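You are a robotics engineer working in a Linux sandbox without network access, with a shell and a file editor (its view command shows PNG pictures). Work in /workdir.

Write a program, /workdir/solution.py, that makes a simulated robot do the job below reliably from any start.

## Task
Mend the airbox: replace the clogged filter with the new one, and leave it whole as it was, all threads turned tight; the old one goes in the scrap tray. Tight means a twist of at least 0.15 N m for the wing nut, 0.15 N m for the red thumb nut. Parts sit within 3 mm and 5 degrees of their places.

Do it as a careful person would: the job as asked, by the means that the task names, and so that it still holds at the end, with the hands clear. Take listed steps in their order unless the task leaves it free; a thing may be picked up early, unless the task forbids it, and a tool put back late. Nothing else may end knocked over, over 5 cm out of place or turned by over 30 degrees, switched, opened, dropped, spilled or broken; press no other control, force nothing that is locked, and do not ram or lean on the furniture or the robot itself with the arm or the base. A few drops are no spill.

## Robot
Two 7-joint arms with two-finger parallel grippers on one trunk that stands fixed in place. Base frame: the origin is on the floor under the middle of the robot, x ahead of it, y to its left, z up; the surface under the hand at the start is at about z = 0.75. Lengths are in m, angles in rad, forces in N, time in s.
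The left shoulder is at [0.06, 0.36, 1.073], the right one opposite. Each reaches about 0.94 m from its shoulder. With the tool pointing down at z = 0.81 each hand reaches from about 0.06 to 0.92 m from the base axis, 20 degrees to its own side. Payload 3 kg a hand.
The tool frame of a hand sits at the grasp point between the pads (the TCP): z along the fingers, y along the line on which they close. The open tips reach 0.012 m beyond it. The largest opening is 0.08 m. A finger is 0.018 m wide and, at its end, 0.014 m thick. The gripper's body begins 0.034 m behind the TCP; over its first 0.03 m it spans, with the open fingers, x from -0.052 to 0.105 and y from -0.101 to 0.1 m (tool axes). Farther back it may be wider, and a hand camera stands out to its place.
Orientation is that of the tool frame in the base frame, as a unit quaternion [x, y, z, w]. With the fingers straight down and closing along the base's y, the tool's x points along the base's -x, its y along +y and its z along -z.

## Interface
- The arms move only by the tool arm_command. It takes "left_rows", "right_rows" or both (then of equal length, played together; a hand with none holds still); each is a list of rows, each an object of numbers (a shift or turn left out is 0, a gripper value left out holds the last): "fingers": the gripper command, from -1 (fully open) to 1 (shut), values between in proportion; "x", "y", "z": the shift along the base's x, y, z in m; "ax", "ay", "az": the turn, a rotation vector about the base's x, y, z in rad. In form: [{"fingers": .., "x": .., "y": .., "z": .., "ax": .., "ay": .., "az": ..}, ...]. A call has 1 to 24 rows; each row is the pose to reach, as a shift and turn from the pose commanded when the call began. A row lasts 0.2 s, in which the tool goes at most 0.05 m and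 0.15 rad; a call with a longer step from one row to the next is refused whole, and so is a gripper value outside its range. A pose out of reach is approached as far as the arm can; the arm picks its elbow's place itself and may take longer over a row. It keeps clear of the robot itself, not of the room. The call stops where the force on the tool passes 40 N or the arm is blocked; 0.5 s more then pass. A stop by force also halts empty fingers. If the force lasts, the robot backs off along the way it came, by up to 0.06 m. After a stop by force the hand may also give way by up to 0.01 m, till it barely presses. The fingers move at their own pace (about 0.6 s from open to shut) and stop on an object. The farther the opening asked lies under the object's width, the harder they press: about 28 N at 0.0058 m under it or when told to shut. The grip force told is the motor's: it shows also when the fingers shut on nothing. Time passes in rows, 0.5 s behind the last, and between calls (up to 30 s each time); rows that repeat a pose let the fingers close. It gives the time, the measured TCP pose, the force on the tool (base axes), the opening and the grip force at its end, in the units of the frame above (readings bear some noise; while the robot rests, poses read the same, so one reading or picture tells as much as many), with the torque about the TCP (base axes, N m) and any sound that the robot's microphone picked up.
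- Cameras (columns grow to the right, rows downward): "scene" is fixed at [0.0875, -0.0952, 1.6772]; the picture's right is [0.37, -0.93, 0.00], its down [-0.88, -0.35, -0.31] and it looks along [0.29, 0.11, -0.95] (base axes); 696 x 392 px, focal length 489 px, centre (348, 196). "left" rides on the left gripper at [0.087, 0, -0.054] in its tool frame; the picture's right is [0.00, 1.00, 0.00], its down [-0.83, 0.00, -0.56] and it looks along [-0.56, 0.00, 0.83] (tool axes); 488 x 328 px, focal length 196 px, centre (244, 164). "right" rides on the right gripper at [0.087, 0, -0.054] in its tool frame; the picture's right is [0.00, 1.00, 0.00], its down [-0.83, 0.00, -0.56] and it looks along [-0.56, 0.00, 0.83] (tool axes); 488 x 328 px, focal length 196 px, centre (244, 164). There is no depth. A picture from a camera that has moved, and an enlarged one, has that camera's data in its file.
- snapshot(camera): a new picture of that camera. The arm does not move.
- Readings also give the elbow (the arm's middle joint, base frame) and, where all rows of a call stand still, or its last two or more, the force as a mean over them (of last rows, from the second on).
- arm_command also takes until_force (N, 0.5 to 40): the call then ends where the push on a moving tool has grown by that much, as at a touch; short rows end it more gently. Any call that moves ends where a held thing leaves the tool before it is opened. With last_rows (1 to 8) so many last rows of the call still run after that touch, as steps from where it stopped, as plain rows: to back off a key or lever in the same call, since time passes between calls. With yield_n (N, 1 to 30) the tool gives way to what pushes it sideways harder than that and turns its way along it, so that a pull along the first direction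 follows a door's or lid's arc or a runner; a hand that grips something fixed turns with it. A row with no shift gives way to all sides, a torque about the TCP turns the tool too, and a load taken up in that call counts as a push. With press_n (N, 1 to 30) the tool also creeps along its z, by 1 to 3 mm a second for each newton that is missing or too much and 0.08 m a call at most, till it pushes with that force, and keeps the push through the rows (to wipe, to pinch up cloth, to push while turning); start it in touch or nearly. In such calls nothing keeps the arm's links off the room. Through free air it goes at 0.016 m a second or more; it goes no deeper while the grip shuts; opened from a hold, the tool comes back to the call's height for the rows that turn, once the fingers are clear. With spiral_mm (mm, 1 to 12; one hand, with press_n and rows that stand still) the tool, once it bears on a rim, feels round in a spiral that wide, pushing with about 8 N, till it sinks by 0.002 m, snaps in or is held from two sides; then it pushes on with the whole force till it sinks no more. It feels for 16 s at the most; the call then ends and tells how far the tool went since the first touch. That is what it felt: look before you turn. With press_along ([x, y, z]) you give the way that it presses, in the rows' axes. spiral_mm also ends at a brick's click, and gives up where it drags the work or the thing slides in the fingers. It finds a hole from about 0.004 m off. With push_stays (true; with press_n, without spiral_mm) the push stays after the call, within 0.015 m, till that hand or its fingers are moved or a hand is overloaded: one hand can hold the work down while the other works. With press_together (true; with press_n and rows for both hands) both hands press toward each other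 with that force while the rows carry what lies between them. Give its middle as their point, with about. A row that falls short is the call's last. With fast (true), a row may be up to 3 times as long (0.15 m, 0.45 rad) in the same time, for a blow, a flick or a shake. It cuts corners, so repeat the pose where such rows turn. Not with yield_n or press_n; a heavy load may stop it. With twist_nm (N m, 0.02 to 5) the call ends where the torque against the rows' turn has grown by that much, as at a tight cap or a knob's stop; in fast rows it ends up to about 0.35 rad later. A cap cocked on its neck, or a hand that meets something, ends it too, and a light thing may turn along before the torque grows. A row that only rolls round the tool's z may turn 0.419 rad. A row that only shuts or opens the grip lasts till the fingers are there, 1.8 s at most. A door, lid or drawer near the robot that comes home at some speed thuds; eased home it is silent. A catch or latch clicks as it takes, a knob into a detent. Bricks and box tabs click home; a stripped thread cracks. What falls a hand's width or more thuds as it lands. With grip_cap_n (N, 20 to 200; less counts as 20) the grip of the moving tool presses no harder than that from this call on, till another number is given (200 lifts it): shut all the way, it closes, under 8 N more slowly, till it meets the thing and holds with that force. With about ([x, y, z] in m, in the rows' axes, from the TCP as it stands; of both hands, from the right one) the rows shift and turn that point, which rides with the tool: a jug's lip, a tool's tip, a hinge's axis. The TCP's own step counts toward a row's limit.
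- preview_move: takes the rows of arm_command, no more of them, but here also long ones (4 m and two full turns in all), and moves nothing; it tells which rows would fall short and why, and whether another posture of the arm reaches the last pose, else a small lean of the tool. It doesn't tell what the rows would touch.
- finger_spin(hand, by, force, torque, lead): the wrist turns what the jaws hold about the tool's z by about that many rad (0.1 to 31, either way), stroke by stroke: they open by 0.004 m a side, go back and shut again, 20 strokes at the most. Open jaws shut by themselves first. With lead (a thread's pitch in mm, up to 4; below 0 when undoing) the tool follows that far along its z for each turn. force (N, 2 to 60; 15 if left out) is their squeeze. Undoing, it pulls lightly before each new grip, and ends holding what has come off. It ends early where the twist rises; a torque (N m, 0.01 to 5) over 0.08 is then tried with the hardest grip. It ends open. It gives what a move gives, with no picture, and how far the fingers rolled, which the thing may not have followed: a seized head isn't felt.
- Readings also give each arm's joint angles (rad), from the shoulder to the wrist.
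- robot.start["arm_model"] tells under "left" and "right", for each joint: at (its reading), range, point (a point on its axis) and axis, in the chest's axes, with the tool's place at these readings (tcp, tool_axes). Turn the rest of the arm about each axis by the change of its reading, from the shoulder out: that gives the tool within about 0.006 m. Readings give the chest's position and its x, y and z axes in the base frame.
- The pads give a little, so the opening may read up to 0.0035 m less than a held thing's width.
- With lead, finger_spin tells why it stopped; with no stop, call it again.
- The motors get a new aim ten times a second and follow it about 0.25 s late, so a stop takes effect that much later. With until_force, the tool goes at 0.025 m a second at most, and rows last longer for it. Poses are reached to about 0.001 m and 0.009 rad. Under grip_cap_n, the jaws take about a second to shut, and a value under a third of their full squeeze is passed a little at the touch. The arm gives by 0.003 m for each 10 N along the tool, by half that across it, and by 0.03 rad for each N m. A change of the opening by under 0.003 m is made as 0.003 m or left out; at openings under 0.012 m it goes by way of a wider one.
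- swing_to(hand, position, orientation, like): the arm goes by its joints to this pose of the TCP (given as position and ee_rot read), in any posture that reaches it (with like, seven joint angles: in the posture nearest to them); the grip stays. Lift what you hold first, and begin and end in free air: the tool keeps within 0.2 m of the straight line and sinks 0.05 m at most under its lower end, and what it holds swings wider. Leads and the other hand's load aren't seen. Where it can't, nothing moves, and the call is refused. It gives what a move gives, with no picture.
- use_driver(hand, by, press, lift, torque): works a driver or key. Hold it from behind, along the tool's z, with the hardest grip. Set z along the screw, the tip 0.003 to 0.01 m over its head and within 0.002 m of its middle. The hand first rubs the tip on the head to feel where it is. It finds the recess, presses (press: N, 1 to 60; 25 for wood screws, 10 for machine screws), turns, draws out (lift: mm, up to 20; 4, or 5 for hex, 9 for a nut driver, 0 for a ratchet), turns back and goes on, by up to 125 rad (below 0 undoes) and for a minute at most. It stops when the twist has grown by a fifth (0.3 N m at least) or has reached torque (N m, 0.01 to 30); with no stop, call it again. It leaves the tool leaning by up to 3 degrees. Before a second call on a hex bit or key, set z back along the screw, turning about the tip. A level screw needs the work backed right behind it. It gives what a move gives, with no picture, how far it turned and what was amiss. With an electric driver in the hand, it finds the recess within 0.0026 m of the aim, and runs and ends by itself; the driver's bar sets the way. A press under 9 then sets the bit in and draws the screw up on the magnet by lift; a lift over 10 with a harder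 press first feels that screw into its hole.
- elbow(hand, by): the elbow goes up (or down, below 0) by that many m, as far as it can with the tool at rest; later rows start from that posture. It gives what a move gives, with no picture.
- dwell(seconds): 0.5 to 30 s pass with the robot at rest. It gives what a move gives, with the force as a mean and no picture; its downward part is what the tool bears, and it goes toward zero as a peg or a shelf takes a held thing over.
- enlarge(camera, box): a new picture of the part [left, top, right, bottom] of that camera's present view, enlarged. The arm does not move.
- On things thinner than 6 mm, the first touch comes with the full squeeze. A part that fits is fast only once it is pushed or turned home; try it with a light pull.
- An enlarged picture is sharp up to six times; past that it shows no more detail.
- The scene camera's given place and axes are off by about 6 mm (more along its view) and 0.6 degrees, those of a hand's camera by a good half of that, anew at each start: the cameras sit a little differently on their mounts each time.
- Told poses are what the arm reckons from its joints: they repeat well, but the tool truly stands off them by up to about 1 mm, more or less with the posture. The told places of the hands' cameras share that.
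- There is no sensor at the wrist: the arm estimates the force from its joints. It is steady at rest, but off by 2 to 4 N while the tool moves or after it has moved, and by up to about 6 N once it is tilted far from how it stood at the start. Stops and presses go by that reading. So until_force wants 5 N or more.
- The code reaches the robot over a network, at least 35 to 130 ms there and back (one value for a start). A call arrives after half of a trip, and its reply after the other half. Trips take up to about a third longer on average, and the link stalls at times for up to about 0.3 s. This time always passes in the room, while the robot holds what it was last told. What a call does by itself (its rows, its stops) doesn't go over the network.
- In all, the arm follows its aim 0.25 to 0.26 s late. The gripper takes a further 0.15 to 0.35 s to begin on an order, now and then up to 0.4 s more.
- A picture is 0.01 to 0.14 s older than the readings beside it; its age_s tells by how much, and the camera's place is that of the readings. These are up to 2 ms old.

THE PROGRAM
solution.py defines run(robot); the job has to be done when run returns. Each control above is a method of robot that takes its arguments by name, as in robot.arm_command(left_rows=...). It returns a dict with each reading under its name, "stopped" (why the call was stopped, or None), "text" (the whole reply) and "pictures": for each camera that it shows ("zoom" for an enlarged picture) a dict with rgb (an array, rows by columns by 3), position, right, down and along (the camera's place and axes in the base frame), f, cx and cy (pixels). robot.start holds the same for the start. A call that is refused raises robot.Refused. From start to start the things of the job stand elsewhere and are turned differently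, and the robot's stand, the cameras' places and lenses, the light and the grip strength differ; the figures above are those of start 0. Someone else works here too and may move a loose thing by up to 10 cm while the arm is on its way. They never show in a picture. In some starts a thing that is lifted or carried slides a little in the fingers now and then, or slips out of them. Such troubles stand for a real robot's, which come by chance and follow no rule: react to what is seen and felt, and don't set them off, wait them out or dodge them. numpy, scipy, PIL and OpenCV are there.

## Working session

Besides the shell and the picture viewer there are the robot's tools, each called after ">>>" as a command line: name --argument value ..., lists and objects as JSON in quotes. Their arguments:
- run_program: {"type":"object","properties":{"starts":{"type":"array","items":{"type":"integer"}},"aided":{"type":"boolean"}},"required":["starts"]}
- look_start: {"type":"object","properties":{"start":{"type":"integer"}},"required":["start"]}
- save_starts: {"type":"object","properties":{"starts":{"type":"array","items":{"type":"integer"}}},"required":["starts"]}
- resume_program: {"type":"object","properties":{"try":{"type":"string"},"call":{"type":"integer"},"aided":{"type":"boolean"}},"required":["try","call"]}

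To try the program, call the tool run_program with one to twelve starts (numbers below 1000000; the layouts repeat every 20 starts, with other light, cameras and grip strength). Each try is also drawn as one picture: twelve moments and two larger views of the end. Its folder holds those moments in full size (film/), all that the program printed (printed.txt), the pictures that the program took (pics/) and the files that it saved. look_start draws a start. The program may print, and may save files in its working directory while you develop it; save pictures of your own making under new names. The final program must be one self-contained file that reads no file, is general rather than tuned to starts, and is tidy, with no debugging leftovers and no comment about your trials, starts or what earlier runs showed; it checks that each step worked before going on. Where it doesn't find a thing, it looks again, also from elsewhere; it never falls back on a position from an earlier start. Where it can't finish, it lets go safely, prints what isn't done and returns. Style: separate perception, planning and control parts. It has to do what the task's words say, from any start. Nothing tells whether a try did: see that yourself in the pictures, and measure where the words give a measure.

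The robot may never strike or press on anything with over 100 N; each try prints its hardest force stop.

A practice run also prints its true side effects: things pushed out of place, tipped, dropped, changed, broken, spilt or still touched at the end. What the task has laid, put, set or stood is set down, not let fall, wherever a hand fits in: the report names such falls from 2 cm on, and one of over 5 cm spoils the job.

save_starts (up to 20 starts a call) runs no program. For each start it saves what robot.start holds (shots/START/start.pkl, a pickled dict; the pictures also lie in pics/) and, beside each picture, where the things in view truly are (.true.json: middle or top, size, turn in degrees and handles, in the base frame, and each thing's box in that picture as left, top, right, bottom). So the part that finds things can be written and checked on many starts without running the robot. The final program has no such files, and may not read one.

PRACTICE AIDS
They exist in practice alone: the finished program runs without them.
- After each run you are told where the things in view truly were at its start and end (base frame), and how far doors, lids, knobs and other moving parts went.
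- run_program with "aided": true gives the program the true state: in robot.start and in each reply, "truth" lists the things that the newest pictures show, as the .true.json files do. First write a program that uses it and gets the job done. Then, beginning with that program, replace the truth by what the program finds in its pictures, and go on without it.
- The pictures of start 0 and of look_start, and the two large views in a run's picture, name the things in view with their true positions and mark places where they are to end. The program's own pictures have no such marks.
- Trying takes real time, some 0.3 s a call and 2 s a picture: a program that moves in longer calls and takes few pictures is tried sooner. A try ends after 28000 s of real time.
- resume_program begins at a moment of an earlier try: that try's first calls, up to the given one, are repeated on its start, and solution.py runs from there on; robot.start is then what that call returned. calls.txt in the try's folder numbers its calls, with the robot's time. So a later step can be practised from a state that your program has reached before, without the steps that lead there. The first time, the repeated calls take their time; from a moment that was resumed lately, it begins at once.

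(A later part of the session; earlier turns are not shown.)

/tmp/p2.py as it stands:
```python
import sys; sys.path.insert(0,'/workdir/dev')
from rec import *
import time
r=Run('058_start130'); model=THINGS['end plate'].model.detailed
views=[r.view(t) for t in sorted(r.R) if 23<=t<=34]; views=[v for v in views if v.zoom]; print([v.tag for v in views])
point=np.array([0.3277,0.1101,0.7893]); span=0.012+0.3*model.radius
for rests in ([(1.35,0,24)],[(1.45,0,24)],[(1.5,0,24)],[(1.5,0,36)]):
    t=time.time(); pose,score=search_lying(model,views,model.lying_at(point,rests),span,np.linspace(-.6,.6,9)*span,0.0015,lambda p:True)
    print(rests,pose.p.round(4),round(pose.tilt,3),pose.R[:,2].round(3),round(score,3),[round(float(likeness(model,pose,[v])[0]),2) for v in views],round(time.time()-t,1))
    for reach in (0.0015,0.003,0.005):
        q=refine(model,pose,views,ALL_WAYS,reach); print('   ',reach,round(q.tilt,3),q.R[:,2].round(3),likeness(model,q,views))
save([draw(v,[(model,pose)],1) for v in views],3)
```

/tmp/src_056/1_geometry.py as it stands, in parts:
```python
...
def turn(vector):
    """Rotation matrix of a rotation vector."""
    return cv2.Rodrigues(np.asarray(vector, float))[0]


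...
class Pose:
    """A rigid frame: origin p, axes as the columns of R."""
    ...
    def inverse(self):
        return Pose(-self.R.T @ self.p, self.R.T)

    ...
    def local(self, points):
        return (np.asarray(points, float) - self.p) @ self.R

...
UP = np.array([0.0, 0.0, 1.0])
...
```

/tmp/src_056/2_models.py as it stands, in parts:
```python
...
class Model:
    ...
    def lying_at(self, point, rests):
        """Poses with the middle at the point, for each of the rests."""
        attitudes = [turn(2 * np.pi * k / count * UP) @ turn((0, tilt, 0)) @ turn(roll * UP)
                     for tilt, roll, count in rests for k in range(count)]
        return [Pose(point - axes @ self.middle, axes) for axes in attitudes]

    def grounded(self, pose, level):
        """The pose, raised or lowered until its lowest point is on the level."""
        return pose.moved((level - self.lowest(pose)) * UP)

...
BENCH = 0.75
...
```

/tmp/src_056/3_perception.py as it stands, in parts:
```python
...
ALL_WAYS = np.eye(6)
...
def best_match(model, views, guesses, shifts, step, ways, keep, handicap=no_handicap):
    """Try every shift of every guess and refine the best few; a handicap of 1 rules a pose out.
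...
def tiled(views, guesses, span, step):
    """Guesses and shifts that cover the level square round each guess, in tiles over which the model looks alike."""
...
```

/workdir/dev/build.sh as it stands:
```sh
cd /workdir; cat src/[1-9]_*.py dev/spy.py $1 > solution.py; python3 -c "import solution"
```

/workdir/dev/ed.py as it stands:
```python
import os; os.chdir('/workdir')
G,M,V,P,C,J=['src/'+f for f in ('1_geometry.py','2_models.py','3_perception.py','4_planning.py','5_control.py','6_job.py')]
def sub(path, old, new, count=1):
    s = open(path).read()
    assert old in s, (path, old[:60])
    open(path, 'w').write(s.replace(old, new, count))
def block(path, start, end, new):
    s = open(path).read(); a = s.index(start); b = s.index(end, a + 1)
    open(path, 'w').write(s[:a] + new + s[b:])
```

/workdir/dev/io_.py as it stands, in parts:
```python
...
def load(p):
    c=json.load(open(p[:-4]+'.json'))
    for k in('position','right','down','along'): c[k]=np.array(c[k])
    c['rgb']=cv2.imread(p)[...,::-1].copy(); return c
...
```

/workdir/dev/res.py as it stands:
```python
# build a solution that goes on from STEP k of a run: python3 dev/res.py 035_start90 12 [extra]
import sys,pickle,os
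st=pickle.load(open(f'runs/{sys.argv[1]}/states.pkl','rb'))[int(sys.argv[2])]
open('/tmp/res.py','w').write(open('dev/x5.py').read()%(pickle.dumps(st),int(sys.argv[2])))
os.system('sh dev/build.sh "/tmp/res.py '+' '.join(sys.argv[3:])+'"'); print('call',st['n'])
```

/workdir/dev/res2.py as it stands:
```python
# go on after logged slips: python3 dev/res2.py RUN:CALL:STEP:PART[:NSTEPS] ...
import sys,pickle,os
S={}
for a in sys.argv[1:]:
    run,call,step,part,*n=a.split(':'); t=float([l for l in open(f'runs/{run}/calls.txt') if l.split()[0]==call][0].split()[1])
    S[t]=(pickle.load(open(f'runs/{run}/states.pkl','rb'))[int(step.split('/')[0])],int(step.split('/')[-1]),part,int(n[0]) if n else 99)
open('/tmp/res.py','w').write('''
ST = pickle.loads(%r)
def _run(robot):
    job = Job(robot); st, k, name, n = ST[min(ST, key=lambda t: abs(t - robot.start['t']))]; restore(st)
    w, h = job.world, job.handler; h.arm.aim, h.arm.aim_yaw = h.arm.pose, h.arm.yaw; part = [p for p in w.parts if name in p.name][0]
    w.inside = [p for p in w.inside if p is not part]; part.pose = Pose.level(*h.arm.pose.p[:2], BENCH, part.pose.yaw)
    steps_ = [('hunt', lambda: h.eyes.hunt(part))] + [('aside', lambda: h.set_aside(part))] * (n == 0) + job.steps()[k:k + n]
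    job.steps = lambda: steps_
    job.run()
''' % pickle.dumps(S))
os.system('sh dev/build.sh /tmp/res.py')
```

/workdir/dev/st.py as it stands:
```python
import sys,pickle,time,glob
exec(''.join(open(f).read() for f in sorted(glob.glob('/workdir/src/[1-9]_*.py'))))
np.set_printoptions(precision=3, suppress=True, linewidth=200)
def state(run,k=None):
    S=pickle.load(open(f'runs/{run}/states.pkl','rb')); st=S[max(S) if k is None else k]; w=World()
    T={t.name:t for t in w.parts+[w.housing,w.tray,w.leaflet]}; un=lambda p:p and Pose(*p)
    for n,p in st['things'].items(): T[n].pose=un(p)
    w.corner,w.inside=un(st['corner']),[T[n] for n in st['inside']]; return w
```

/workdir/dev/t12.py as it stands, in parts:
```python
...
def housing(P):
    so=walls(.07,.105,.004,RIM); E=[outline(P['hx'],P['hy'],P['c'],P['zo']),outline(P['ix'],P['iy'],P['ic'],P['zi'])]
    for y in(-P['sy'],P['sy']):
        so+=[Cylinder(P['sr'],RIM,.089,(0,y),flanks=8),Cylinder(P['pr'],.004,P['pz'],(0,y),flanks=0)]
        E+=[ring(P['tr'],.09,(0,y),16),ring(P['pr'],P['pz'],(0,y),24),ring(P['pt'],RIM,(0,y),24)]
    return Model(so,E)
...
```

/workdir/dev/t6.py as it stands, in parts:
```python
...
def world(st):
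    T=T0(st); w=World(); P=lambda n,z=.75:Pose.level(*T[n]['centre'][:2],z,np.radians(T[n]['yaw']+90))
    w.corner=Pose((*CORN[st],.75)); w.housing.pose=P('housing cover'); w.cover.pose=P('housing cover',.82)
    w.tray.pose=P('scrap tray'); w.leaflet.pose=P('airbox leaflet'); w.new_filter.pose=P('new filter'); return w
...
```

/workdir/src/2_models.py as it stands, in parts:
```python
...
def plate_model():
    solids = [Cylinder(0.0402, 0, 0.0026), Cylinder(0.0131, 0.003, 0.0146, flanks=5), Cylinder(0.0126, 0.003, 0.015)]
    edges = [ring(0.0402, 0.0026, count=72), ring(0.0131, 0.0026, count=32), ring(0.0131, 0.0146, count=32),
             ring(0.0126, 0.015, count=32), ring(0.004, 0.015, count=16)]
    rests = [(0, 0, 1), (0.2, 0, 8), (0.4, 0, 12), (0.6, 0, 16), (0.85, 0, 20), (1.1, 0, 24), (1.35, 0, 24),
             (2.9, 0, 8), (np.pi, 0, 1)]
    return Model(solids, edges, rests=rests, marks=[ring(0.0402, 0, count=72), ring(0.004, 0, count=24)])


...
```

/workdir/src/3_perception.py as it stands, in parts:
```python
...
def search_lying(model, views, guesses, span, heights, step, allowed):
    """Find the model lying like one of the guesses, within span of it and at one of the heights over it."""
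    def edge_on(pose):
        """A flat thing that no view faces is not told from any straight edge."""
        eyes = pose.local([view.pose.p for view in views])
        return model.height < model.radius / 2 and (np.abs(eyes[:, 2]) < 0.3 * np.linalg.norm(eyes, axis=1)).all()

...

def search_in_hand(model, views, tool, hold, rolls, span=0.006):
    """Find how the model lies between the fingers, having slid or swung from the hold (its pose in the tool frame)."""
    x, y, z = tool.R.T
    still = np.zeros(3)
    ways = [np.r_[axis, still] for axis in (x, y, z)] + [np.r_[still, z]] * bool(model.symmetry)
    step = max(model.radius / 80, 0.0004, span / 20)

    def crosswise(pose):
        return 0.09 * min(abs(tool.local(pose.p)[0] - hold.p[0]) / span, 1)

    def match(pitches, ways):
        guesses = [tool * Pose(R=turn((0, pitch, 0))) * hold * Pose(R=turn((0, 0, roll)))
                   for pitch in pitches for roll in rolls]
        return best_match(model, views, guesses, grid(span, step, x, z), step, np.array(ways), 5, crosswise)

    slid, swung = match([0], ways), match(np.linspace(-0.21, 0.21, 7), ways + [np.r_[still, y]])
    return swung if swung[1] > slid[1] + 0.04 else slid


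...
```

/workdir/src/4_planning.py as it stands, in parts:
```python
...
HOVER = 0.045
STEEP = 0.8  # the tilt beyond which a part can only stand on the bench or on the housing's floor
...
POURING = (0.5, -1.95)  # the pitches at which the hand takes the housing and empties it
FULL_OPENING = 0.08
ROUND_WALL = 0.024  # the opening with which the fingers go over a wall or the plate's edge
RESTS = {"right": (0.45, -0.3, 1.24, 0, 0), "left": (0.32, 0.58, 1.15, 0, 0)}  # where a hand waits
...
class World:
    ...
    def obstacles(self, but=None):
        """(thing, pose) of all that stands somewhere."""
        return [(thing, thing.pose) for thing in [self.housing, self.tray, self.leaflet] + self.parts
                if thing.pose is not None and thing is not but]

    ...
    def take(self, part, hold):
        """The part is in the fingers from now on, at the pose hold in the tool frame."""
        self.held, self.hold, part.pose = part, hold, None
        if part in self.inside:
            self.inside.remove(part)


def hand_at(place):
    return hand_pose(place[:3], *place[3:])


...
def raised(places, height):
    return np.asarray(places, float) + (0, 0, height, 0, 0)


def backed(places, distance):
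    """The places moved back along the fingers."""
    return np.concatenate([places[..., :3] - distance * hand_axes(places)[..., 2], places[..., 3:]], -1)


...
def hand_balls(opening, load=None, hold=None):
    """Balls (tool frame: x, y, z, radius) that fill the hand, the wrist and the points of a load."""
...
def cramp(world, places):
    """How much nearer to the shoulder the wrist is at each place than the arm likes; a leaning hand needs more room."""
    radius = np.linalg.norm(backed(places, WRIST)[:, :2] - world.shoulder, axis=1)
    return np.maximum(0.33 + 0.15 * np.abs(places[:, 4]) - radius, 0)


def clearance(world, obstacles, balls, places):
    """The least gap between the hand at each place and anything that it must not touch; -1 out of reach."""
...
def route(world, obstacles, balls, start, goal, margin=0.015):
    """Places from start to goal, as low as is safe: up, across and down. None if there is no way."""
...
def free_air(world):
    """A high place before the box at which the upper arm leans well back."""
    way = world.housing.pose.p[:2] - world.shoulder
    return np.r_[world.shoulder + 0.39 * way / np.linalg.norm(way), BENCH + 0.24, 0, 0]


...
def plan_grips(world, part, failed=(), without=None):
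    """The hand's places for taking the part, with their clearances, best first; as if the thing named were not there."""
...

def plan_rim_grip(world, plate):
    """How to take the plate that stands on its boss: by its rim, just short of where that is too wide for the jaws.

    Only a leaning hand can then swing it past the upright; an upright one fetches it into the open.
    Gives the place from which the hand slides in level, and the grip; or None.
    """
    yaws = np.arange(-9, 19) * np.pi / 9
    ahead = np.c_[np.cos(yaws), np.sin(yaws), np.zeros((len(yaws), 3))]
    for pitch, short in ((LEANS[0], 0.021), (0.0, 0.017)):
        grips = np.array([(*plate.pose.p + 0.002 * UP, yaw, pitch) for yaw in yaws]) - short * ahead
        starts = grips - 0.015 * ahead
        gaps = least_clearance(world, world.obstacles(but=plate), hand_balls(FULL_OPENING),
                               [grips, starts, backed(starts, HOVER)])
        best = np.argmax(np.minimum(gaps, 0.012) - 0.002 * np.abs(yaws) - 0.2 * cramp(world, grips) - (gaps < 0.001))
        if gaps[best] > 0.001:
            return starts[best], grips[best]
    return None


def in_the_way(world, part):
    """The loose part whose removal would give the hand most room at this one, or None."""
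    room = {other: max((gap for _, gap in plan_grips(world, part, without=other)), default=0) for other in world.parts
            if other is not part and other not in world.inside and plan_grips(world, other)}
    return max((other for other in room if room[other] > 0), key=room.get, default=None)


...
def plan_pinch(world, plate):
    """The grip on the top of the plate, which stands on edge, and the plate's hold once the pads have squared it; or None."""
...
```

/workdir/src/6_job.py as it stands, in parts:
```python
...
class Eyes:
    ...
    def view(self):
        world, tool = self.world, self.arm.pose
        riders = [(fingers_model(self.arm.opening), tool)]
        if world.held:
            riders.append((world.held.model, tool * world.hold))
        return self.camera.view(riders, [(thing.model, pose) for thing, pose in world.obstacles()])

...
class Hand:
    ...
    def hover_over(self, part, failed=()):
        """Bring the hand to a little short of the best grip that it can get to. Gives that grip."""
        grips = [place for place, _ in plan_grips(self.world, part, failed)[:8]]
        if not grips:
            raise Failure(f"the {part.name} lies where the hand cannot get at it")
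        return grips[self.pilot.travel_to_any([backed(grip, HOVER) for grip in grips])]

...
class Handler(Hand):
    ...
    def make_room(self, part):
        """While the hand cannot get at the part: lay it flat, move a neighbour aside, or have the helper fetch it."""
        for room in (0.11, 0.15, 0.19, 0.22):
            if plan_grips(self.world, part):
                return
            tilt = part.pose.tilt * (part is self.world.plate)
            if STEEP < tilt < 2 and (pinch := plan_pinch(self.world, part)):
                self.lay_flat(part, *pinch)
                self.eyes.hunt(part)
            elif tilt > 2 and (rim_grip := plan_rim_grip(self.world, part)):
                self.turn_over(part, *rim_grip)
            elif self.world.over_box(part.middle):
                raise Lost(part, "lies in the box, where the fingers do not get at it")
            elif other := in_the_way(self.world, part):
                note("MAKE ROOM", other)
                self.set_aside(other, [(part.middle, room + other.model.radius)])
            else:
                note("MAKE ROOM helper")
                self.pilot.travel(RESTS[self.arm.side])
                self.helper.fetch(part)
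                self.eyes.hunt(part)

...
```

View /tmp/a.png

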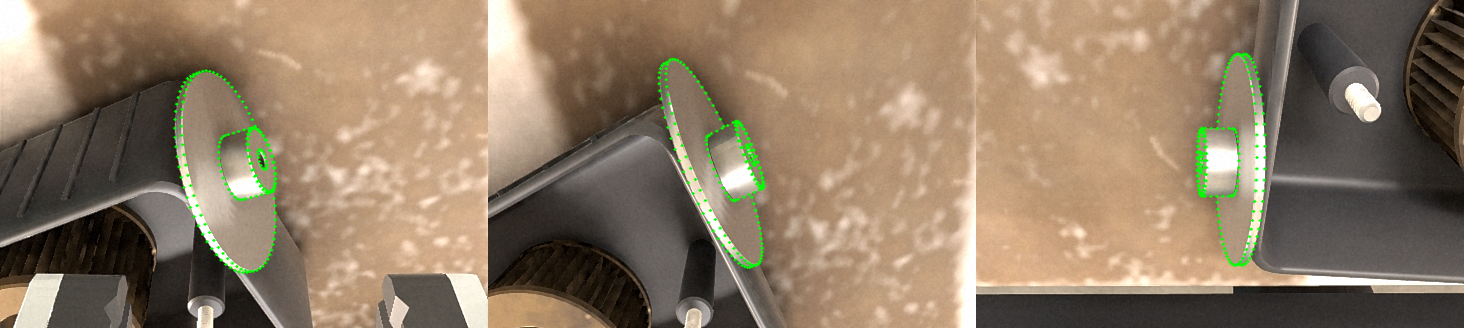

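```bash
cd /workdir && cat > /tmp/e3.py <<'EOF'
import sys; sys.path.insert(0,'/workdir/dev')
from ed import *
block(V, "    def edge_on(pose):", "def search_in_hand", '''    def ruled_out(pose):
        """A flat thing that no view faces is not told from any straight edge."""
        eyes = pose.local([view.pose.p for view in views])
        edge_on = model.height < model.radius / 2 and (np.abs(eyes[:, 2]) < 0.3 * np.linalg.norm(eyes, axis=1)).all()
        return float(edge_on or not allowed(pose))

    guesses, shifts = tiled(views, guesses, span, step)
    shifts = np.vstack([shifts + height * UP for height in heights])
    rough = best_match(model, views, guesses, shifts, step, ALL_WAYS, 12, ruled_out)
    polished = best_match(model, views, rough[:1], np.zeros((1, 3)), 2 * step, ALL_WAYS, 1, ruled_out)
    return polished if polished[1] > rough[1] + 0.02 else rough


''')
sub(M, "(1.1, 0, 24), (1.35, 0, 24),\n             (2.9, 0, 8)", "(1.1, 0, 24), (1.35, 0, 24),\n             (1.6, 0, 24), (2.9, 0, 8)")
EOF
python3 /tmp/e3.py && python3 /tmp/p2.py 2>&1 | head -3; python3 dev/res2.py "057_start130:415:0/5:end plate:1"
```

```text
[26, 29, 34]
[(1.35, 0, 24)] [0.3274 0.103  0.7882] 1.441 [0.071 0.989 0.13 ] 0.693 [0.74, 0.67, 0.63] 7.4
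    0.0015 1.441 [0.071 0.989 0.13 ] [0.6927]
```

>>> resume_program --try "057_start130" --call 415 --aided true

```text
start 130: the program ran to its end; ended at 846 s after 39 calls; force stops 0; side effects: none; picture: runs/060_start130/film.png
truly, at the start (base frame, m): air filter housing middle [0.374, -0.01, 0.795], turned -98.0 degrees; new filter middle [0.393, -0.202, 0.779], turned 155.0 degrees; housing cover middle [0.36, -0.009, 0.836], turned -98.0 degrees; red thumb nut middle [0.371, 0.071, 0.833], turned -98.0 degrees; red thumb nut middle [0.35, -0.088, 0.833], turned -98.0 degrees; scrap tray top [0.43, 0.308, 0.754], turned -99.0 degrees; scrap tray middle [0.43, 0.308, 0.765], turned -99.0 degrees; airbox leaflet middle [0.616, -0.027, 0.883], turned -91.0 degrees
truly, at the end (base frame, m): air filter housing middle [0.374, -0.01, 0.795], turned -94.0 degrees; new filter middle [0.393, -0.202, 0.779], turned 155.0 degrees; filter end plate middle [0.328, 0.11, 0.789], turned -11.0 degrees; housing cover middle [0.398, -0.347, 0.766], turned 0.0 degrees; wing nut middle [0.514, 0.119, 0.756], turned 85.0 degrees; red thumb nut middle [0.502, 0.222, 0.759], turned 110.0 degrees; red thumb nut middle [0.392, 0.234, 0.759], turned -45.0 degrees; clogged filter middle [0.359, -0.009, 0.783], turned -94.0 degrees; scrap tray top [0.43, 0.309, 0.754], turned -99.0 degrees
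Looking for the end plate.
Stopped: no safe way for the hand.
Not done: take off the end plate.
cpu 123
```

```bash
cd /workdir && tail -32 runs/060_start130/log.txt | grep -v '^ *[\^~]*$' | cut -c1-170; sed -n 283,299p src/4_planning.py
```

```text
  c34 t836 n3  p[0.3265, 0.0963, 0.9908] y1.05 F[-0.5, -1.4, -1.7] Mz0.1 w0.0442 g0.0 q0.0,-0.0  
  c35 t839 n8  p[0.3127, -0.0631, 0.99] y-0.00 F[-1.6, -0.8, -0.2] Mz0.06 w0.0442 g0.0 q-0.4,-0.0  
  c36 t840 n0 {'hand': 'right', 'position': [0.3133284683323594, -0.06347902749994087, 0.99], 'like': [0.8637905138466249, 0.0, 0.0, 2.683, 0.0, 0.826, 0.8637905138466249
straightened c36 [ 0.85 -0.36  0.01  2.68  0.01  0.83  0.85]
TROUBLE c36 Traceback (most recent call last):
  File "solution.py", line 2601, in run
    to_do[0][1]()
  File "solution.py", line 2540, in take_off
    self.handler.set_aside(part)
  File "solution.py", line 2333, in set_aside
    self.carry(part, partial(self.park, avoid), partial(lies_aside, self.world, part, avoid))
  File "solution.py", line 2321, in carry
    self.pick(part)
  File "solution.py", line 2185, in pick
    grip = self.reach_for(part, failed)
  File "solution.py", line 2171, in reach_for
    self.hover_over(part, failed)
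  File "solution.py", line 1993, in hover_over
    return grips[self.pilot.travel_to_any([backed(grip, HOVER) for grip in grips])]
  File "solution.py", line 1706, in travel_to_any
    raise Blocked
<run_path>.Blocked: no safe way for the hand
  c37 t842 n9  p[0.3136, -0.0636, 1.2395] y0.00 F[-2.2, -2.0, -1.6] Mz-0.12 w0.0442 g0.1 q-0.5,0.0  
  c38 t845 n10  p[0.4498, -0.2999, 1.2394] y0.00 F[-0.4, -3.1, -0.8] Mz0.1 w0.0442 g0.3 q-0.6,-0.4  
  c39 t846 n0 {'hand': 'right', 'by': 0.3} p[0.4498, -0.2994, 1.2397] y0.00 F[0.5, -3.4, -1.5] Mz0.12 w0.0442 g0.0 q-0.5,-0.2  
    return np.array(balls)


def within_reach(world, places):
    """Can the arm stand at each place without stretching out, folding up, flipping its wrist or rolling to a limit?"""
    places = places * MIRROR[world.side]
    wrists, fingers = backed(places, WRIST)[:, :2], hand_axes(places)[:, :2, 2]
    way = wrists - SHOULDER
    radius = np.linalg.norm(way, axis=1)
    outward = (fingers * way).sum(1) / radius
    leftward = (fingers[:, 1] * way[:, 0] - fingers[:, 0] * way[:, 1]) / radius
    bend = 0.15 + 1.3 * (radius - REACH[0]) - outward
    roll = np.arctan2(way[:, 1], way[:, 0]) - places[:, 3]
    rolls = np.array([roll, roll - np.arctan2(leftward, bend)])
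    return ((radius > REACH[0]) & (radius < REACH[1]) & (bend > 0) & (wrists[:, 0] > CHEST)
            & (rolls.min(0) > LAST_JOINT[0]) & (rolls.max(0) < LAST_JOINT[1]))
```

```bash
cd /workdir && cat > /tmp/p3.py <<'EOF'
import sys; sys.path.insert(0,'/workdir/dev')
from st import *
w=state('057_start130',0); p=w.plate; w.inside.remove(p)
ax=np.array([0.071,0.989,0.13]); ax/=np.linalg.norm(ax); h=np.cross(UP,ax); p.pose=Pose((0.3274,0.103,0.7882),turn(h/np.linalg.norm(h)*np.arccos(ax[2])))
G=plan_grips(w,p); print(len(G))
for g,gap in G[:8]:
    t=time.time(); r=route(w,w.obstacles(),hand_balls(p.ready),free_air(w),backed(g,HOVER)); print(g,gap,r is not None,time.time()-t)
    b=backed(g,HOVER); print(clearance(w,w.obstacles(),hand_balls(p.ready),np.array([raised(b,z) for z in np.arange(0,.25,.03)])), cramp(w,b[None]))
print(plan_pinch(w,p))
EOF
python3 /tmp/p3.py
```

```text
1
[0.329 0.12  0.79  1.499 0.88 ] 0.008688329701945628 False 0.0036880970001220703
[ 0.03   0.004 -0.018 -0.03  -0.031 -0.031 -0.031 -0.031 -0.031] [0.]
(array([ 0.328,  0.105,  0.835, -0.072,  0.   ]), <st.Pose object at 0x7fb0a3e4ad50>)
```

```bash
cd /workdir && cat > /tmp/e4.py <<'EOF'
import sys; sys.path.insert(0,'/workdir/dev')
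from ed import *
sub(P, '''def plan_rim_grip(world, plate):''', '''def can_get_at(world, part):
    """Has the hand a grip on the part, and a way to it?"""
    return part in world.inside or any(
        route(world, world.obstacles(), hand_balls(part.ready), free_air(world), backed(grip, HOVER))
        for grip, _ in plan_grips(world, part)[:GRIPS_TRIED])


def plan_rim_grip(world, plate):''')
sub(P, "FULL_OPENING = 0.08\n", "GRIPS_TRIED = 16\nFULL_OPENING = 0.08\n")
sub(P, "if other is not part and other not in world.inside and plan_grips(world, other)}", "if other is not part and other not in world.inside and can_get_at(world, other)}")
sub(J, "plan_grips(self.world, part, failed)[:8]]", "plan_grips(self.world, part, failed)[:GRIPS_TRIED]]")
sub(J, "            if plan_grips(self.world, part):\n                return", "            if can_get_at(self.world, part):\n                return")
EOF
python3 /tmp/e4.py; python3 dev/res2.py "057_start130:415:0/5:end plate:1"
```

```text
(no output)
```

>>> resume_program --try "057_start130" --call 415 --aided true

```text
start 130: the program ran to its end; ended at 949 s after 96 calls; force stops 0; side effects: none; picture: runs/061_start130/film.png
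truly, at the start (base frame, m): air filter housing middle [0.374, -0.01, 0.795], turned -98.0 degrees; new filter middle [0.393, -0.202, 0.779], turned 155.0 degrees; housing cover middle [0.36, -0.009, 0.836], turned -98.0 degrees; red thumb nut middle [0.371, 0.071, 0.833], turned -98.0 degrees; red thumb nut middle [0.35, -0.088, 0.833], turned -98.0 degrees; scrap tray top [0.43, 0.308, 0.754], turned -99.0 degrees; scrap tray middle [0.43, 0.308, 0.765], turned -99.0 degrees; airbox leaflet middle [0.616, -0.027, 0.883], turned -91.0 degrees
truly, at the end (base frame, m): air filter housing middle [0.374, -0.01, 0.795], turned -94.0 degrees; new filter middle [0.393, -0.202, 0.779], turned 155.0 degrees; filter end plate middle [0.309, 0.222, 0.757], turned 84.0 degrees; housing cover middle [0.398, -0.347, 0.766], turned 0.0 degrees; wing nut middle [0.514, 0.119, 0.756], turned 85.0 degrees; red thumb nut middle [0.502, 0.222, 0.759], turned 110.0 degrees; red thumb nut middle [0.392, 0.234, 0.759], turned -45.0 degrees; clogged filter middle [0.359, -0.009, 0.783], turned -94.0 degrees; scrap tray top [0.43, 0.309, 0.754], turned -99.0 degrees
Looking for the end plate.
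Looking for the end plate.
The airbox is mended.
cpu 164
```

```bash
cd /workdir && cat > dev/fuzz.py <<'EOF'
import sys; sys.path.insert(0,'/workdir/dev')
from st import *
import traceback, collections
seed,T=int(sys.argv[1]),float(sys.argv[2]); rng=np.random.default_rng(seed); t0=time.time()
runs=[r.split('/')[1] for r in glob.glob('runs/05[67]_start*/states.pkl')]
cnt=collections.Counter(); errs=collections.Counter()
def call(name,f,*a):
    try:
        r=f(*a); cnt[name,bool(r is not None and (len(r) if isinstance(r,(list,tuple)) else r))]+=1; return r
    except Exception as e:
        tb=traceback.format_exc().splitlines(); k=(name,tb[-1][:120],[l for l in tb if 'File' in l][-1].strip())
        if not errs[k]: print('ERR',k,run,kk,part.name,part.pose and (part.pose.p,part.pose.tilt),flush=True)
        errs[k]+=1
while time.time()-t0<T:
    run=rng.choice(runs); S=pickle.load(open(f'runs/{run}/states.pkl','rb')); kk=rng.choice(sorted(S)[2:]); w=state(run,kk)
    part=w.parts[rng.integers(7)]
    if part in w.inside: w.inside.remove(part)
    c=w.housing.pose.p+np.r_[rng.normal(0,.13,2),0]; m=part.model
    g=m.lying_at(c,m.rests); g=[m.lying_at(c,[r]) for r in m.rests][rng.integers(len(m.rests))]; pose=m.grounded(g[rng.integers(len(g))],BENCH+rng.choice([0,0,0,.004,.062]))
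    eye=c+np.r_[rng.normal(0,.08,2),.25]
    call('rests_in_line',w.rests_in_line,eye,c+m.middle,part)
    call('top_near',w.top_near,c,0.05,part)
    if not call('could_lie',w.could_lie,part,pose): continue
    call('found',w.found,part,pose)
    call('lookouts',plan_lookouts,w,part,part.middle,(0.1,0.15),part.pose.R[:,2])
    call('search',plan_search,w,part); call('aside',lies_aside,w,part,())
    if not call('can_get_at',can_get_at,w,part):
        if part is w.plate:
            if STEEP<part.pose.tilt<2:
                if r:=call('pinch',plan_pinch,w,part): w.take(part,r[1]); call('laying',plan_laying,w); continue
            elif part.pose.tilt>2:
                if r:=call('rim',plan_rim_grip,w,part): w.take(part,hand_at(r[1]).inverse()*part.pose); call('park_inv',plan_parking,w,()); continue
        call('in_the_way',in_the_way,w,part)
        if rng.random()<.2: call('pour',plan_pouring,w)
        w.side='left'
    G=call('grips_'+w.side,plan_grips,w,part)
    if G:
        hold=call('gripped',gripped,part,hand_at(G[0][0]).inverse()*part.pose); w.take(part,hold)
        r=call('park_'+w.side+'_'+part.name.split()[-1],plan_parking,w,())
print(sorted(cnt.items())); print(errs)
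EOF
(python3 dev/fuzz.py 1 420 > /tmp/f1.txt 2>&1 &) ; python3 dev/fuzz.py 2 420 > /tmp/f2.txt 2>&1; sleep 20; cat /tmp/f1.txt /tmp/f2.txt | cut -c1-1200; cat dev/drop.py
```

```text
[(('aside', False), 101), (('aside', True), 50), (('can_get_at', False), 64), (('can_get_at', True), 87), (('could_lie', False), 98), (('could_lie', True), 151), (('found', False), 151), (('gripped', True), 87), (('grips_left', False), 54), (('grips_right', True), 87), (('in_the_way', False), 52), (('in_the_way', True), 2), (('laying', True), 8), (('lookouts', False), 1), (('lookouts', True), 150), (('park_inv', True), 2), (('park_right_cover', True), 10), (('park_right_filter', True), 18), (('park_right_nut', True), 52), (('park_right_plate', True), 7), (('pinch', True), 8), (('pour', False), 6), (('pour', True), 1), (('rests_in_line', False), 13), (('rests_in_line', True), 236), (('rim', False), 4), (('rim', True), 2), (('search', True), 151), (('top_near', True), 249)]
Counter()
[(('aside', False), 96), (('aside', True), 42), (('can_get_at', False), 57), (('can_get_at', True), 81), (('could_lie', False), 115), (('could_lie', True), 138), (('found', False), 138), (('gripped', True), 82), (('grips_left', False), 54), (('grips_left', True), 1), (('grips_right', True), 81), (('in_the_way', False), 49), (('in_the_way', True), 6), (('lookouts', False), 2), (('lookouts', True), 136), (('park_inv', False), 1), (('park_inv', True), 1), (('park_left_nut', True), 1), (('park_right_cover', True), 11), (('park_right_filter', True), 23), (('park_right_nut', True), 43), (('park_right_plate', True), 4), (('pour', False), 7), (('pour', True), 1), (('rests_in_line', False), 13), (('rests_in_line', True), 240), (('rim', False), 1), (('rim', True), 2), (('search', True), 138), (('top_near', True), 253)]
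Counter()

# ---- dev only: open the fingers now and then while carrying
DROP = dict(p=0.3, most=4, n=0, left=None, rng=None, only=None)
_take = World.take
def _take2(self, part, hold):
    if DROP['rng'] is None: DROP['rng'] = np.random.default_rng(int(abs(self.housing.pose.p[0]) * 1e6))
    rng = DROP['rng']; p = DROP['p'] * (0.3 if JOB.handler.in_doubt else 1) * (not part.spread) * (1.5 if part is self.wing_nut else 1)
    if DROP['only'] and DROP['only'] not in part.name: p = 0
    DROP['left'] = None
    if DROP['n'] < DROP['most'] and rng.random() < p: DROP['left'] = int(rng.integers(2, 16) if rng.random() < 0.7 else rng.integers(16, 30))
    _take(self, part, hold)
World.take = _take2
_command = Arm.command
def _command2(self, rows, goal, goal_yaw, **o):
    w = JOB.world
    if w.held and DROP['left'] is not None and not o and 'fingers' not in rows[0]:
        if DROP['left'] < len(rows):
            k, DROP['left'] = DROP['left'], None; DROP['n'] += 1; f = finger_command(self.opening + 0.005)
            rows = [dict(r, fingers=f) if i >= k - 2 else r for i, r in enumerate(rows + [rows[-1]] * 2)][:min(k + 2, 24)]
            SPY.log('INJECT', w.held.name, (self.aim.p + [rows[k].get(a, 0) for a in 'xyz']).round(3).tolist(), 'over box' * w.over_box(self.aim.p + [rows[k].get(a, 0) for a in 'xyz']))
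            _command(self, rows, goal, goal_yaw); self.aim, self.aim_yaw = self.pose, self.yaw; self.grip(0.0); return False
        DROP['left'] -= len(rows)
    return _command(self, rows, goal, goal_yaw, **o)
Arm.command = _command2
ASKEW = 0.08
```

```bash
cd /workdir && sed -i 's/^ASKEW = 0.08$//' dev/drop.py && sh dev/build.sh dev/drop.py && rm -rf /tmp/src_061 && cp -r src /tmp/src_061 && cat dev/sum.py | head -40
```

```text
import sys,glob,re
for d in sorted(glob.glob(f'runs/{sys.argv[1]}_start*'),key=lambda d:int(d.split('start')[1])):
    L=open(d+'/log.txt').read().splitlines(); o=[]
    for l in L:
        w=l.split()
        if not w: continue
        name=''.join(x[0] for x in w[2:4] if x[0].isalpha() and not x.startswith('at['))
        if w[0]=='straightened': o.append('S')
        elif w[0]=='INJECT': o.append('\n    INJ')
        elif w[0]=='SLIPPED': o.append(f"SLIP:{name}{w[1]}")
        elif w[0]=='HUNT': o.append(f"H:{name}{w[1]}")
        elif w[0]=='MAKE': o.append(l)
        elif w[0]=='clues': o.append(f"cl{l.split(' T')[0].count('], [')+1-l.count(' [] ')}")
        elif w[0]=='examined':
            m=re.search(r'err\[(.*?)\] tyaw\S+ tilt(\d+) ([\d.]+)',l); e=m and max(abs(float(x)) for x in m[1].split())
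            o.append(f"ex{w[1]}({w[-1][:4]}"+(f" e{e:.0f} t{float(m[3])*57.3:.0f}/{m[2]})" if m else ')'))
        elif w[0] in('STALE','MOVED'): o.append(f"{w[0]}:{name}{w[1]}")
        elif 'Error' in l or l.startswith(('solution.','Failure','Blocked','__main__')): o.append('\n    !! '+l.strip()[:150])
        elif w[0]=='STEP': step=w[2]
        elif w[0]=='sight' and float(w[-1])<.48: o.append(f'low:{name}{w[1]}={w[-1][:4]}')
        elif w[0]=='hold':
            s=float(re.search(r' ([-\d.]+) p\[',l).group(1))
            if s<.5: o.append(f'lowhold:{name}{w[1]}={s:.2f}')
        elif w[0]=='fit' and float(re.search(r' (-?0\.\d{4}) ',l).group(1))>.002: o.append(f'miss:{name}{w[1]}')
        elif w[0]=='brisk': o.append('B')
        elif w[0]=='pull' and not float(w[-1])<3.5: o.append(f'pull{w[1]}={w[-1][:4]}')
        elif w[0]=='felt': o.append(f'felt={float(re.search(r" (-?0\.\d{4}) ",l).group(1))*1e3:.1f}')
        elif w[0]=='done': o.append(f'{name}={float(re.search(r" (-?[0-9.]+)( T|$)",l).group(1)):.2f}')
        elif 'passed' in l or 'blocked' in l: o.append('HARD'+w[0])
    print(d.split('_')[1],' '.join(o),'| step',step)
```

>>> run_program --starts '[139,140,141,142,143,144,145,146,147,148,149,151]' --aided true

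```text
start 139: the program ran to its end; ended at 1640 s after 1103 calls; force stops 3, the hardest at 40 N; side effects: none; picture: runs/062_start139/film.png
truly, at the start (base frame, m): air filter housing middle [0.473, -0.176, 0.795], turned -88.0 degrees; new filter middle [0.404, -0.419, 0.779], turned -12.0 degrees; housing cover middle [0.459, -0.176, 0.836], turned -88.0 degrees; red thumb nut middle [0.456, -0.096, 0.833], turned -88.0 degrees; red thumb nut middle [0.462, -0.256, 0.833], turned -88.0 degrees; scrap tray top [0.506, 0.044, 0.754], turned -64.0 degrees; airbox leaflet middle [0.776, -0.109, 0.883], turned -104.0 degrees; scrap tray middle [0.506, 0.044, 0.765], turned -64.0 degrees
truly, at the end (base frame, m): air filter housing middle [0.474, -0.175, 0.795], turned -88.0 degrees; housing cover middle [0.46, -0.175, 0.836], turned -88.0 degrees; red thumb nut middle [0.457, -0.095, 0.833], turned 9.0 degrees; red thumb nut middle [0.463, -0.255, 0.833], turned 89.0 degrees; clogged filter middle [0.505, 0.043, 0.783], turned -90.0 degrees
The wing nut has slipped out of the fingers.
Looking for the wing nut.
Looking for the wing nut.
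Looking for the wing nut.
Looking for the wing nut.
The wing nut bears 0.30 N m.
The right thumb nut bears 0.34 N m.
The left thumb nut has slipped out of the fingers.
Looking for the left thumb nut.
The left thumb nut has slipped out of the fingers.
Looking for the left thumb nut.
The left thumb nut bears 0.29 N m.
The airbox is mended.
cpu 179

start 140: the program ran to its end; ended at 1319 s after 805 calls; force stops 0; side effects: none; picture: runs/062_start140/film.png
truly, at the start (base frame, m): air filter housing middle [0.377, -0.069, 0.795], turned -103.0 degrees; new filter middle [0.349, -0.277, 0.779], turned -87.0 degrees; housing cover middle [0.363, -0.066, 0.836], turned -103.0 degrees; red thumb nut middle [0.382, 0.012, 0.833], turned -103.0 degrees; scrap tray top [0.348, 0.138, 0.754], turned -95.0 degrees; airbox leaflet middle [0.647, -0.074, 0.883], turned -96.0 degrees; scrap tray middle [0.348, 0.138, 0.765], turned -95.0 degrees
truly, at the end (base frame, m): air filter housing middle [0.371, -0.075, 0.795], turned -110.0 degrees; housing cover middle [0.359, -0.07, 0.836], turned -111.0 degrees; red thumb nut middle [0.386, 0.005, 0.833], turned 88.0 degrees; red thumb nut middle [0.33, -0.145, 0.833], turned 97.0 degrees; clogged filter middle [0.348, 0.136, 0.783], turned -90.0 degrees; scrap tray top [0.348, 0.138, 0.754], turned -95.0 degrees
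The end plate has slipped out of the fingers.
Looking for the end plate.
The wing nut bears 0.34 N m.
The cover has slipped out of the fingers.
Looking for the cover.
The right thumb nut bears 0.25 N m.
The left thumb nut bears 0.26 N m.
The airbox is mended.
cpu 158

start 141: the program ran to its end; ended at 2040 s after 1191 calls; force stops 0; side effects: none; picture: runs/062_start141/film.png
truly, at the start (base frame, m): air filter housing middle [0.394, -0.065, 0.795], turned -104.0 degrees; new filter middle [0.385, -0.295, 0.779], turned -45.0 degrees; housing cover middle [0.38, -0.062, 0.836], turned -104.0 degrees; red thumb nut middle [0.4, 0.016, 0.833], turned -104.0 degrees; red thumb nut middle [0.361, -0.139, 0.833], turned -104.0 degrees; scrap tray top [0.413, 0.193, 0.754], turned -81.0 degrees; airbox leaflet middle [0.656, 0.055, 0.883], turned -86.0 degrees; scrap tray middle [0.413, 0.193, 0.765], turned -81.0 degrees
truly, at the end (base frame, m): air filter housing middle [0.39, -0.064, 0.795], turned -106.0 degrees; housing cover middle [0.377, -0.06, 0.836], turned -106.0 degrees; red thumb nut middle [0.399, 0.016, 0.833], turned 27.0 degrees; red thumb nut middle [0.354, -0.137, 0.833], turned 81.0 degrees; clogged filter middle [0.414, 0.193, 0.783], turned -90.0 degrees; scrap tray top [0.413, 0.193, 0.754], turned -81.0 degrees
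The left thumb nut has slipped out of the fingers.
Looking for the left thumb nut.
The cover has slipped out of the fingers.
Looking for the cover.
The cover has slipped out of the fingers.
Looking for the cover.
Looking for the new filter.
The wing nut bears 0.28 N m.
The cover has slipped out of the fingers.
Looking for the cover.
The right thumb nut bears 0.24 N m.
The left thumb nut bears 0.32 N m.
The airbox is mended.
cpu 740

start 142: the program ran to its end; ended at 1536 s after 998 calls; force stops 0; side effects: none; picture: runs/062_start142/film.png
truly, at the start (base frame, m): air filter housing middle [0.469, -0.102, 0.795], turned -83.0 degrees; new filter middle [0.507, -0.424, 0.779], turned -100.0 degrees; housing cover middle [0.455, -0.103, 0.836], turned -83.0 degrees; red thumb nut middle [0.446, -0.024, 0.833], turned -83.0 degrees; red thumb nut middle [0.464, -0.183, 0.833], turned -83.0 degrees; scrap tray top [0.423, 0.146, 0.754], turned -64.0 degrees; scrap tray middle [0.423, 0.146, 0.765], turned -64.0 degrees; airbox leaflet middle [0.746, -0.084, 0.883], turned -83.0 degrees
truly, at the end (base frame, m): air filter housing middle [0.466, -0.102, 0.795], turned -84.0 degrees; housing cover middle [0.452, -0.104, 0.836], turned -84.0 degrees; red thumb nut middle [0.443, -0.024, 0.833], turned -97.0 degrees; red thumb nut middle [0.46, -0.183, 0.833], turned -144.0 degrees; clogged filter middle [0.423, 0.147, 0.783], turned -90.0 degrees; scrap tray top [0.423, 0.146, 0.754], turned -64.0 degrees
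The right thumb nut has slipped out of the fingers.
Looking for the right thumb nut.
The right thumb nut has slipped out of the fingers.
Looking for the right thumb nut.
The cover has slipped out of the fingers.
Looking for the cover.
The end plate has slipped out of the fingers.
Looking for the end plate.
The wing nut bears 0.27 N m.
The right thumb nut bears 0.23 N m.
Looking for the left thumb nut.
The left thumb nut bears 0.23 N m.
The airbox is mended.
cpu 223

start 143: the program ran to its end; ended at 522 s after 293 calls; force stops 0; side effects: none; picture: runs/062_start143/film.png
truly, at the start (base frame, m): air filter housing middle [0.369, 0.045, 0.795], turned -92.0 degrees; housing cover middle [0.355, 0.045, 0.836], turned -92.0 degrees; red thumb nut middle [0.358, 0.125, 0.833], turned -92.0 degrees; red thumb nut middle [0.352, -0.034, 0.833], turned -92.0 degrees; scrap tray top [0.381, 0.297, 0.754], turned -100.0 degrees; airbox leaflet middle [0.6, 0.126, 0.883], turned -83.0 degrees; scrap tray middle [0.381, 0.297, 0.765], turned -100.0 degrees
truly, at the end (base frame, m): air filter housing middle [0.37, 0.046, 0.795], turned -89.0 degrees; new filter middle [0.424, -0.173, 0.779], turned 11.0 degrees; filter end plate middle [0.254, 0.325, 0.757], turned -90.0 degrees; housing cover middle [0.404, -0.303, 0.766], turned -15.0 degrees; wing nut middle [0.255, 0.251, 0.758], turned -30.0 degrees; red thumb nut middle [0.554, -0.185, 0.759], turned 172.0 degrees; red thumb nut middle [0.298, 0.196, 0.759], turned 113.0 degrees; clogged filter middle [0.356, 0.046, 0.783], turned -89.0 degrees; scrap tray top [0.381, 0.297, 0.754], turned -100.0 degrees
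Stopped: there is no room to put the end plate down.
Not done: take off the end plate; put the clogged filter in the tray; fit the new filter; fit the end plate; fit the wing nut; fit the cover; fit the right thumb nut; fit the left thumb nut.
cpu 20

start 144: the program ran to its end; ended at 1231 s after 762 calls; force stops 0; side effects: none; picture: runs/062_start144/film.png
truly, at the start (base frame, m): air filter housing middle [0.531, 0.0, 0.795], turned -102.0 degrees; new filter middle [0.561, -0.269, 0.779], turned 127.0 degrees; housing cover middle [0.517, 0.003, 0.836], turned -102.0 degrees; red thumb nut middle [0.534, 0.081, 0.833], turned -102.0 degrees; red thumb nut middle [0.5, -0.075, 0.833], turned -102.0 degrees; scrap tray top [0.535, 0.227, 0.754], turned -123.0 degrees; scrap tray middle [0.535, 0.227, 0.765], turned -123.0 degrees; airbox leaflet middle [0.816, -0.068, 0.883], turned -85.0 degrees
truly, at the end (base frame, m): air filter housing middle [0.53, 0.004, 0.795], turned -94.0 degrees; new filter middle [0.515, 0.005, 0.783], turned 122.0 degrees; housing cover middle [0.516, 0.005, 0.836], turned -95.0 degrees; red thumb nut middle [0.521, 0.085, 0.833], turned 110.0 degrees; red thumb nut middle [0.51, -0.075, 0.833], turned 113.0 degrees; clogged filter middle [0.534, 0.227, 0.783], turned -90.0 degrees; scrap tray top [0.535, 0.227, 0.754], turned -123.0 degrees
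The wing nut has slipped out of the fingers.
Looking for the wing nut.
The wing nut bears 0.28 N m.
The right thumb nut bears 0.28 N m.
The left thumb nut bears 0.28 N m.
The airbox is mended.
cpu 84

start 145: the program ran to its end; ended at 1171 s after 738 calls; force stops 0; side effects: ab knob2 on the floor; picture: runs/062_start145/film.png
truly, at the start (base frame, m): air filter housing middle [0.486, -0.03, 0.795], turned -93.0 degrees; new filter middle [0.572, -0.237, 0.779], turned -133.0 degrees; housing cover middle [0.472, -0.03, 0.836], turned -93.0 degrees; red thumb nut middle [0.476, 0.05, 0.833], turned -93.0 degrees; red thumb nut middle [0.468, -0.11, 0.833], turned -93.0 degrees; scrap tray top [0.502, 0.164, 0.754], turned -84.0 degrees; scrap tray middle [0.502, 0.164, 0.765], turned -84.0 degrees; airbox leaflet middle [0.701, 0.099, 0.883], turned -93.0 degrees
truly, at the end (base frame, m): air filter housing middle [0.484, -0.036, 0.795], turned -92.0 degrees; new filter middle [0.47, -0.036, 0.783], turned -121.0 degrees; housing cover middle [0.47, -0.035, 0.836], turned -93.0 degrees; red thumb nut middle [0.593, -0.36, 0.759], turned -129.0 degrees; red thumb nut middle [-0.151, 0.361, 0.009], turned 138.0 degrees; clogged filter middle [0.5, 0.163, 0.783], turned -90.0 degrees; scrap tray top [0.502, 0.164, 0.754], turned -84.0 degrees
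The end plate has slipped out of the fingers.
Looking for the end plate.
The end plate has slipped out of the fingers.
Looking for the end plate.
The end plate has slipped out of the fingers.
Looking for the end plate.
The wing nut bears 0.33 N m.
The right thumb nut has slipped out of the fingers.
Looking for the right thumb nut.
Stopped: the right thumb nut was not found.
Not done: fit the right thumb nut; fit the left thumb nut.
cpu 176

start 146: the program ran to its end; ended at 1114 s after 720 calls; force stops 0; side effects: none; picture: runs/062_start146/film.png
truly, at the start (base frame, m): air filter housing middle [0.358, -0.081, 0.795], turned -100.0 degrees; new filter middle [0.355, -0.277, 0.779], turned -106.0 degrees; housing cover middle [0.344, -0.078, 0.836], turned -100.0 degrees; red thumb nut middle [0.359, 0.0, 0.833], turned -100.0 degrees; red thumb nut middle [0.33, -0.157, 0.833], turned -100.0 degrees; airbox leaflet middle [0.608, -0.136, 0.883], turned -93.0 degrees; scrap tray middle [0.391, 0.166, 0.765], turned -86.0 degrees
truly, at the end (base frame, m): air filter housing middle [0.355, -0.079, 0.795], turned -110.0 degrees; housing cover middle [0.341, -0.074, 0.836], turned -110.0 degrees; red thumb nut middle [0.369, 0.001, 0.833], turned 94.0 degrees; red thumb nut middle [0.315, -0.15, 0.833], turned 128.0 degrees; clogged filter middle [0.39, 0.165, 0.783], turned -90.0 degrees; scrap tray top [0.391, 0.166, 0.754], turned -86.0 degrees
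The wing nut bears 0.30 N m.
The right thumb nut bears 0.26 N m.
The left thumb nut bears 0.26 N m.
The airbox is mended.
cpu 48

start 147: the program ran to its end; ended at 2050 s after 1139 calls; force stops 0; side effects: none; picture: runs/062_start147/film.png
truly, at the start (base frame, m): air filter housing middle [0.445, -0.007, 0.795], turned -70.0 degrees; new filter middle [0.383, -0.252, 0.779], turned 170.0 degrees; housing cover middle [0.431, -0.012, 0.836], turned -70.0 degrees; red thumb nut middle [0.405, 0.064, 0.833], turned -70.0 degrees; red thumb nut middle [0.458, -0.087, 0.833], turned -70.0 degrees; scrap tray top [0.474, 0.258, 0.754], turned -92.0 degrees; airbox leaflet middle [0.689, 0.117, 0.883], turned -92.0 degrees; scrap tray middle [0.474, 0.258, 0.765], turned -92.0 degrees
truly, at the end (base frame, m): air filter housing middle [0.447, -0.007, 0.795], turned -68.0 degrees; new filter middle [0.378, 0.154, 0.779], turned 133.0 degrees; filter end plate middle [0.387, -0.264, 0.757], turned 44.0 degrees; housing cover middle [0.555, -0.234, 0.766], turned -60.0 degrees; red thumb nut middle [0.359, 0.231, 0.759], turned 140.0 degrees; clogged filter middle [0.475, 0.258, 0.783], turned -89.0 degrees; scrap tray top [0.474, 0.258, 0.754], turned -92.0 degrees
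The wing nut has slipped out of the fingers.
Looking for the wing nut.
The wing nut has slipped out of the fingers.
Looking for the wing nut.
The wing nut has slipped out of the fingers.
Looking for the wing nut.
Looking for the wing nut.
Looking for the wing nut.
Looking for the wing nut.
Stopped: the wing nut was not found.
Not done: recover the wing nut; fit the new filter; fit the end plate; fit the wing nut; fit the cover; fit the right thumb nut; fit the left thumb nut.
cpu 705

start 148: the program ran to its end; ended at 1307 s after 808 calls; force stops 0; side effects: none; picture: runs/062_start148/film.png
truly, at the start (base frame, m): air filter housing middle [0.501, -0.119, 0.795], turned -100.0 degrees; new filter middle [0.567, -0.348, 0.779], turned -44.0 degrees; housing cover middle [0.487, -0.116, 0.836], turned -100.0 degrees; red thumb nut middle [0.501, -0.038, 0.833], turned -100.0 degrees; red thumb nut middle [0.474, -0.195, 0.833], turned -100.0 degrees; scrap tray middle [0.48, 0.136, 0.765], turned -76.0 degrees; airbox leaflet middle [0.781, -0.191, 0.883], turned -87.0 degrees
truly, at the end (base frame, m): air filter housing middle [0.499, -0.115, 0.795], turned -94.0 degrees; housing cover middle [0.485, -0.115, 0.836], turned -94.0 degrees; red thumb nut middle [0.491, -0.034, 0.833], turned 56.0 degrees; red thumb nut middle [0.48, -0.194, 0.833], turned -153.0 degrees; clogged filter middle [0.479, 0.136, 0.783], turned -90.0 degrees; scrap tray top [0.48, 0.136, 0.754], turned -76.0 degrees
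The wing nut bears 0.30 N m.
The right thumb nut has slipped out of the fingers.
Looking for the right thumb nut.
The right thumb nut bears 0.27 N m.
The left thumb nut bears 0.20 N m.
The airbox is mended.
cpu 61

start 149: the program ran to its end; ended at 1413 s after 902 calls; force stops 0; side effects: none; picture: runs/062_start149/film.png
truly, at the start (base frame, m): air filter housing middle [0.394, -0.027, 0.795], turned -104.0 degrees; new filter middle [0.366, -0.311, 0.779], turned 11.0 degrees; housing cover middle [0.38, -0.024, 0.836], turned -104.0 degrees; red thumb nut middle [0.399, 0.054, 0.833], turned -104.0 degrees; red thumb nut middle [0.361, -0.101, 0.833], turned -104.0 degrees; scrap tray top [0.364, 0.261, 0.754], turned -86.0 degrees; airbox leaflet middle [0.667, -0.066, 0.883], turned -102.0 degrees; scrap tray middle [0.364, 0.261, 0.765], turned -86.0 degrees
truly, at the end (base frame, m): air filter housing middle [0.392, -0.033, 0.795], turned -104.0 degrees; housing cover middle [0.379, -0.03, 0.836], turned -104.0 degrees; red thumb nut middle [0.397, 0.048, 0.833], turned 158.0 degrees; red thumb nut middle [0.359, -0.107, 0.833], turned 92.0 degrees; clogged filter middle [0.364, 0.26, 0.783], turned -90.0 degrees; scrap tray top [0.364, 0.261, 0.754], turned -86.0 degrees
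Looking for the new filter.
The end plate has slipped out of the fingers.
Looking for the end plate.
The wing nut bears 0.30 N m.
The right thumb nut bears 0.32 N m.
The left thumb nut has slipped out of the fingers.
Looking for the left thumb nut.
The left thumb nut bears 0.26 N m.
The airbox is mended.
cpu 120

start 151: the program ran to its end; ended at 1688 s after 980 calls; force stops 0; side effects: none; picture: runs/062_start151/film.png
truly, at the start (base frame, m): air filter housing middle [0.482, 0.051, 0.795], turned -90.0 degrees; new filter middle [0.549, -0.203, 0.779], turned -144.0 degrees; housing cover middle [0.468, 0.051, 0.836], turned -90.0 degrees; red thumb nut middle [0.467, 0.131, 0.833], turned -90.0 degrees; red thumb nut middle [0.468, -0.029, 0.833], turned -90.0 degrees; scrap tray top [0.447, 0.279, 0.754], turned -106.0 degrees; airbox leaflet middle [0.775, 0.01, 0.883], turned -102.0 degrees; scrap tray middle [0.447, 0.279, 0.765], turned -106.0 degrees
truly, at the end (base frame, m): air filter housing middle [0.483, 0.051, 0.795], turned -88.0 degrees; housing cover middle [0.469, 0.051, 0.836], turned -89.0 degrees; red thumb nut middle [0.466, 0.131, 0.833], turned -115.0 degrees; red thumb nut middle [0.471, -0.029, 0.833], turned -149.0 degrees; clogged filter middle [0.446, 0.279, 0.783], turned -90.0 degrees; scrap tray top [0.447, 0.279, 0.754], turned -106.0 degrees
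The right thumb nut has slipped out of the fingers.
Looking for the right thumb nut.
The cover has slipped out of the fingers.
Looking for the cover.
The end plate has slipped out of the fingers.
Looking for the end plate.
The wing nut bears 0.31 N m.
The cover has slipped out of the fingers.
Looking for the cover.
The right thumb nut bears 0.32 N m.
Looking for the left thumb nut.
The left thumb nut has slipped out of the fingers.
Looking for the left thumb nut.
The left thumb nut bears 0.26 N m.
The airbox is mended.
cpu 402
```

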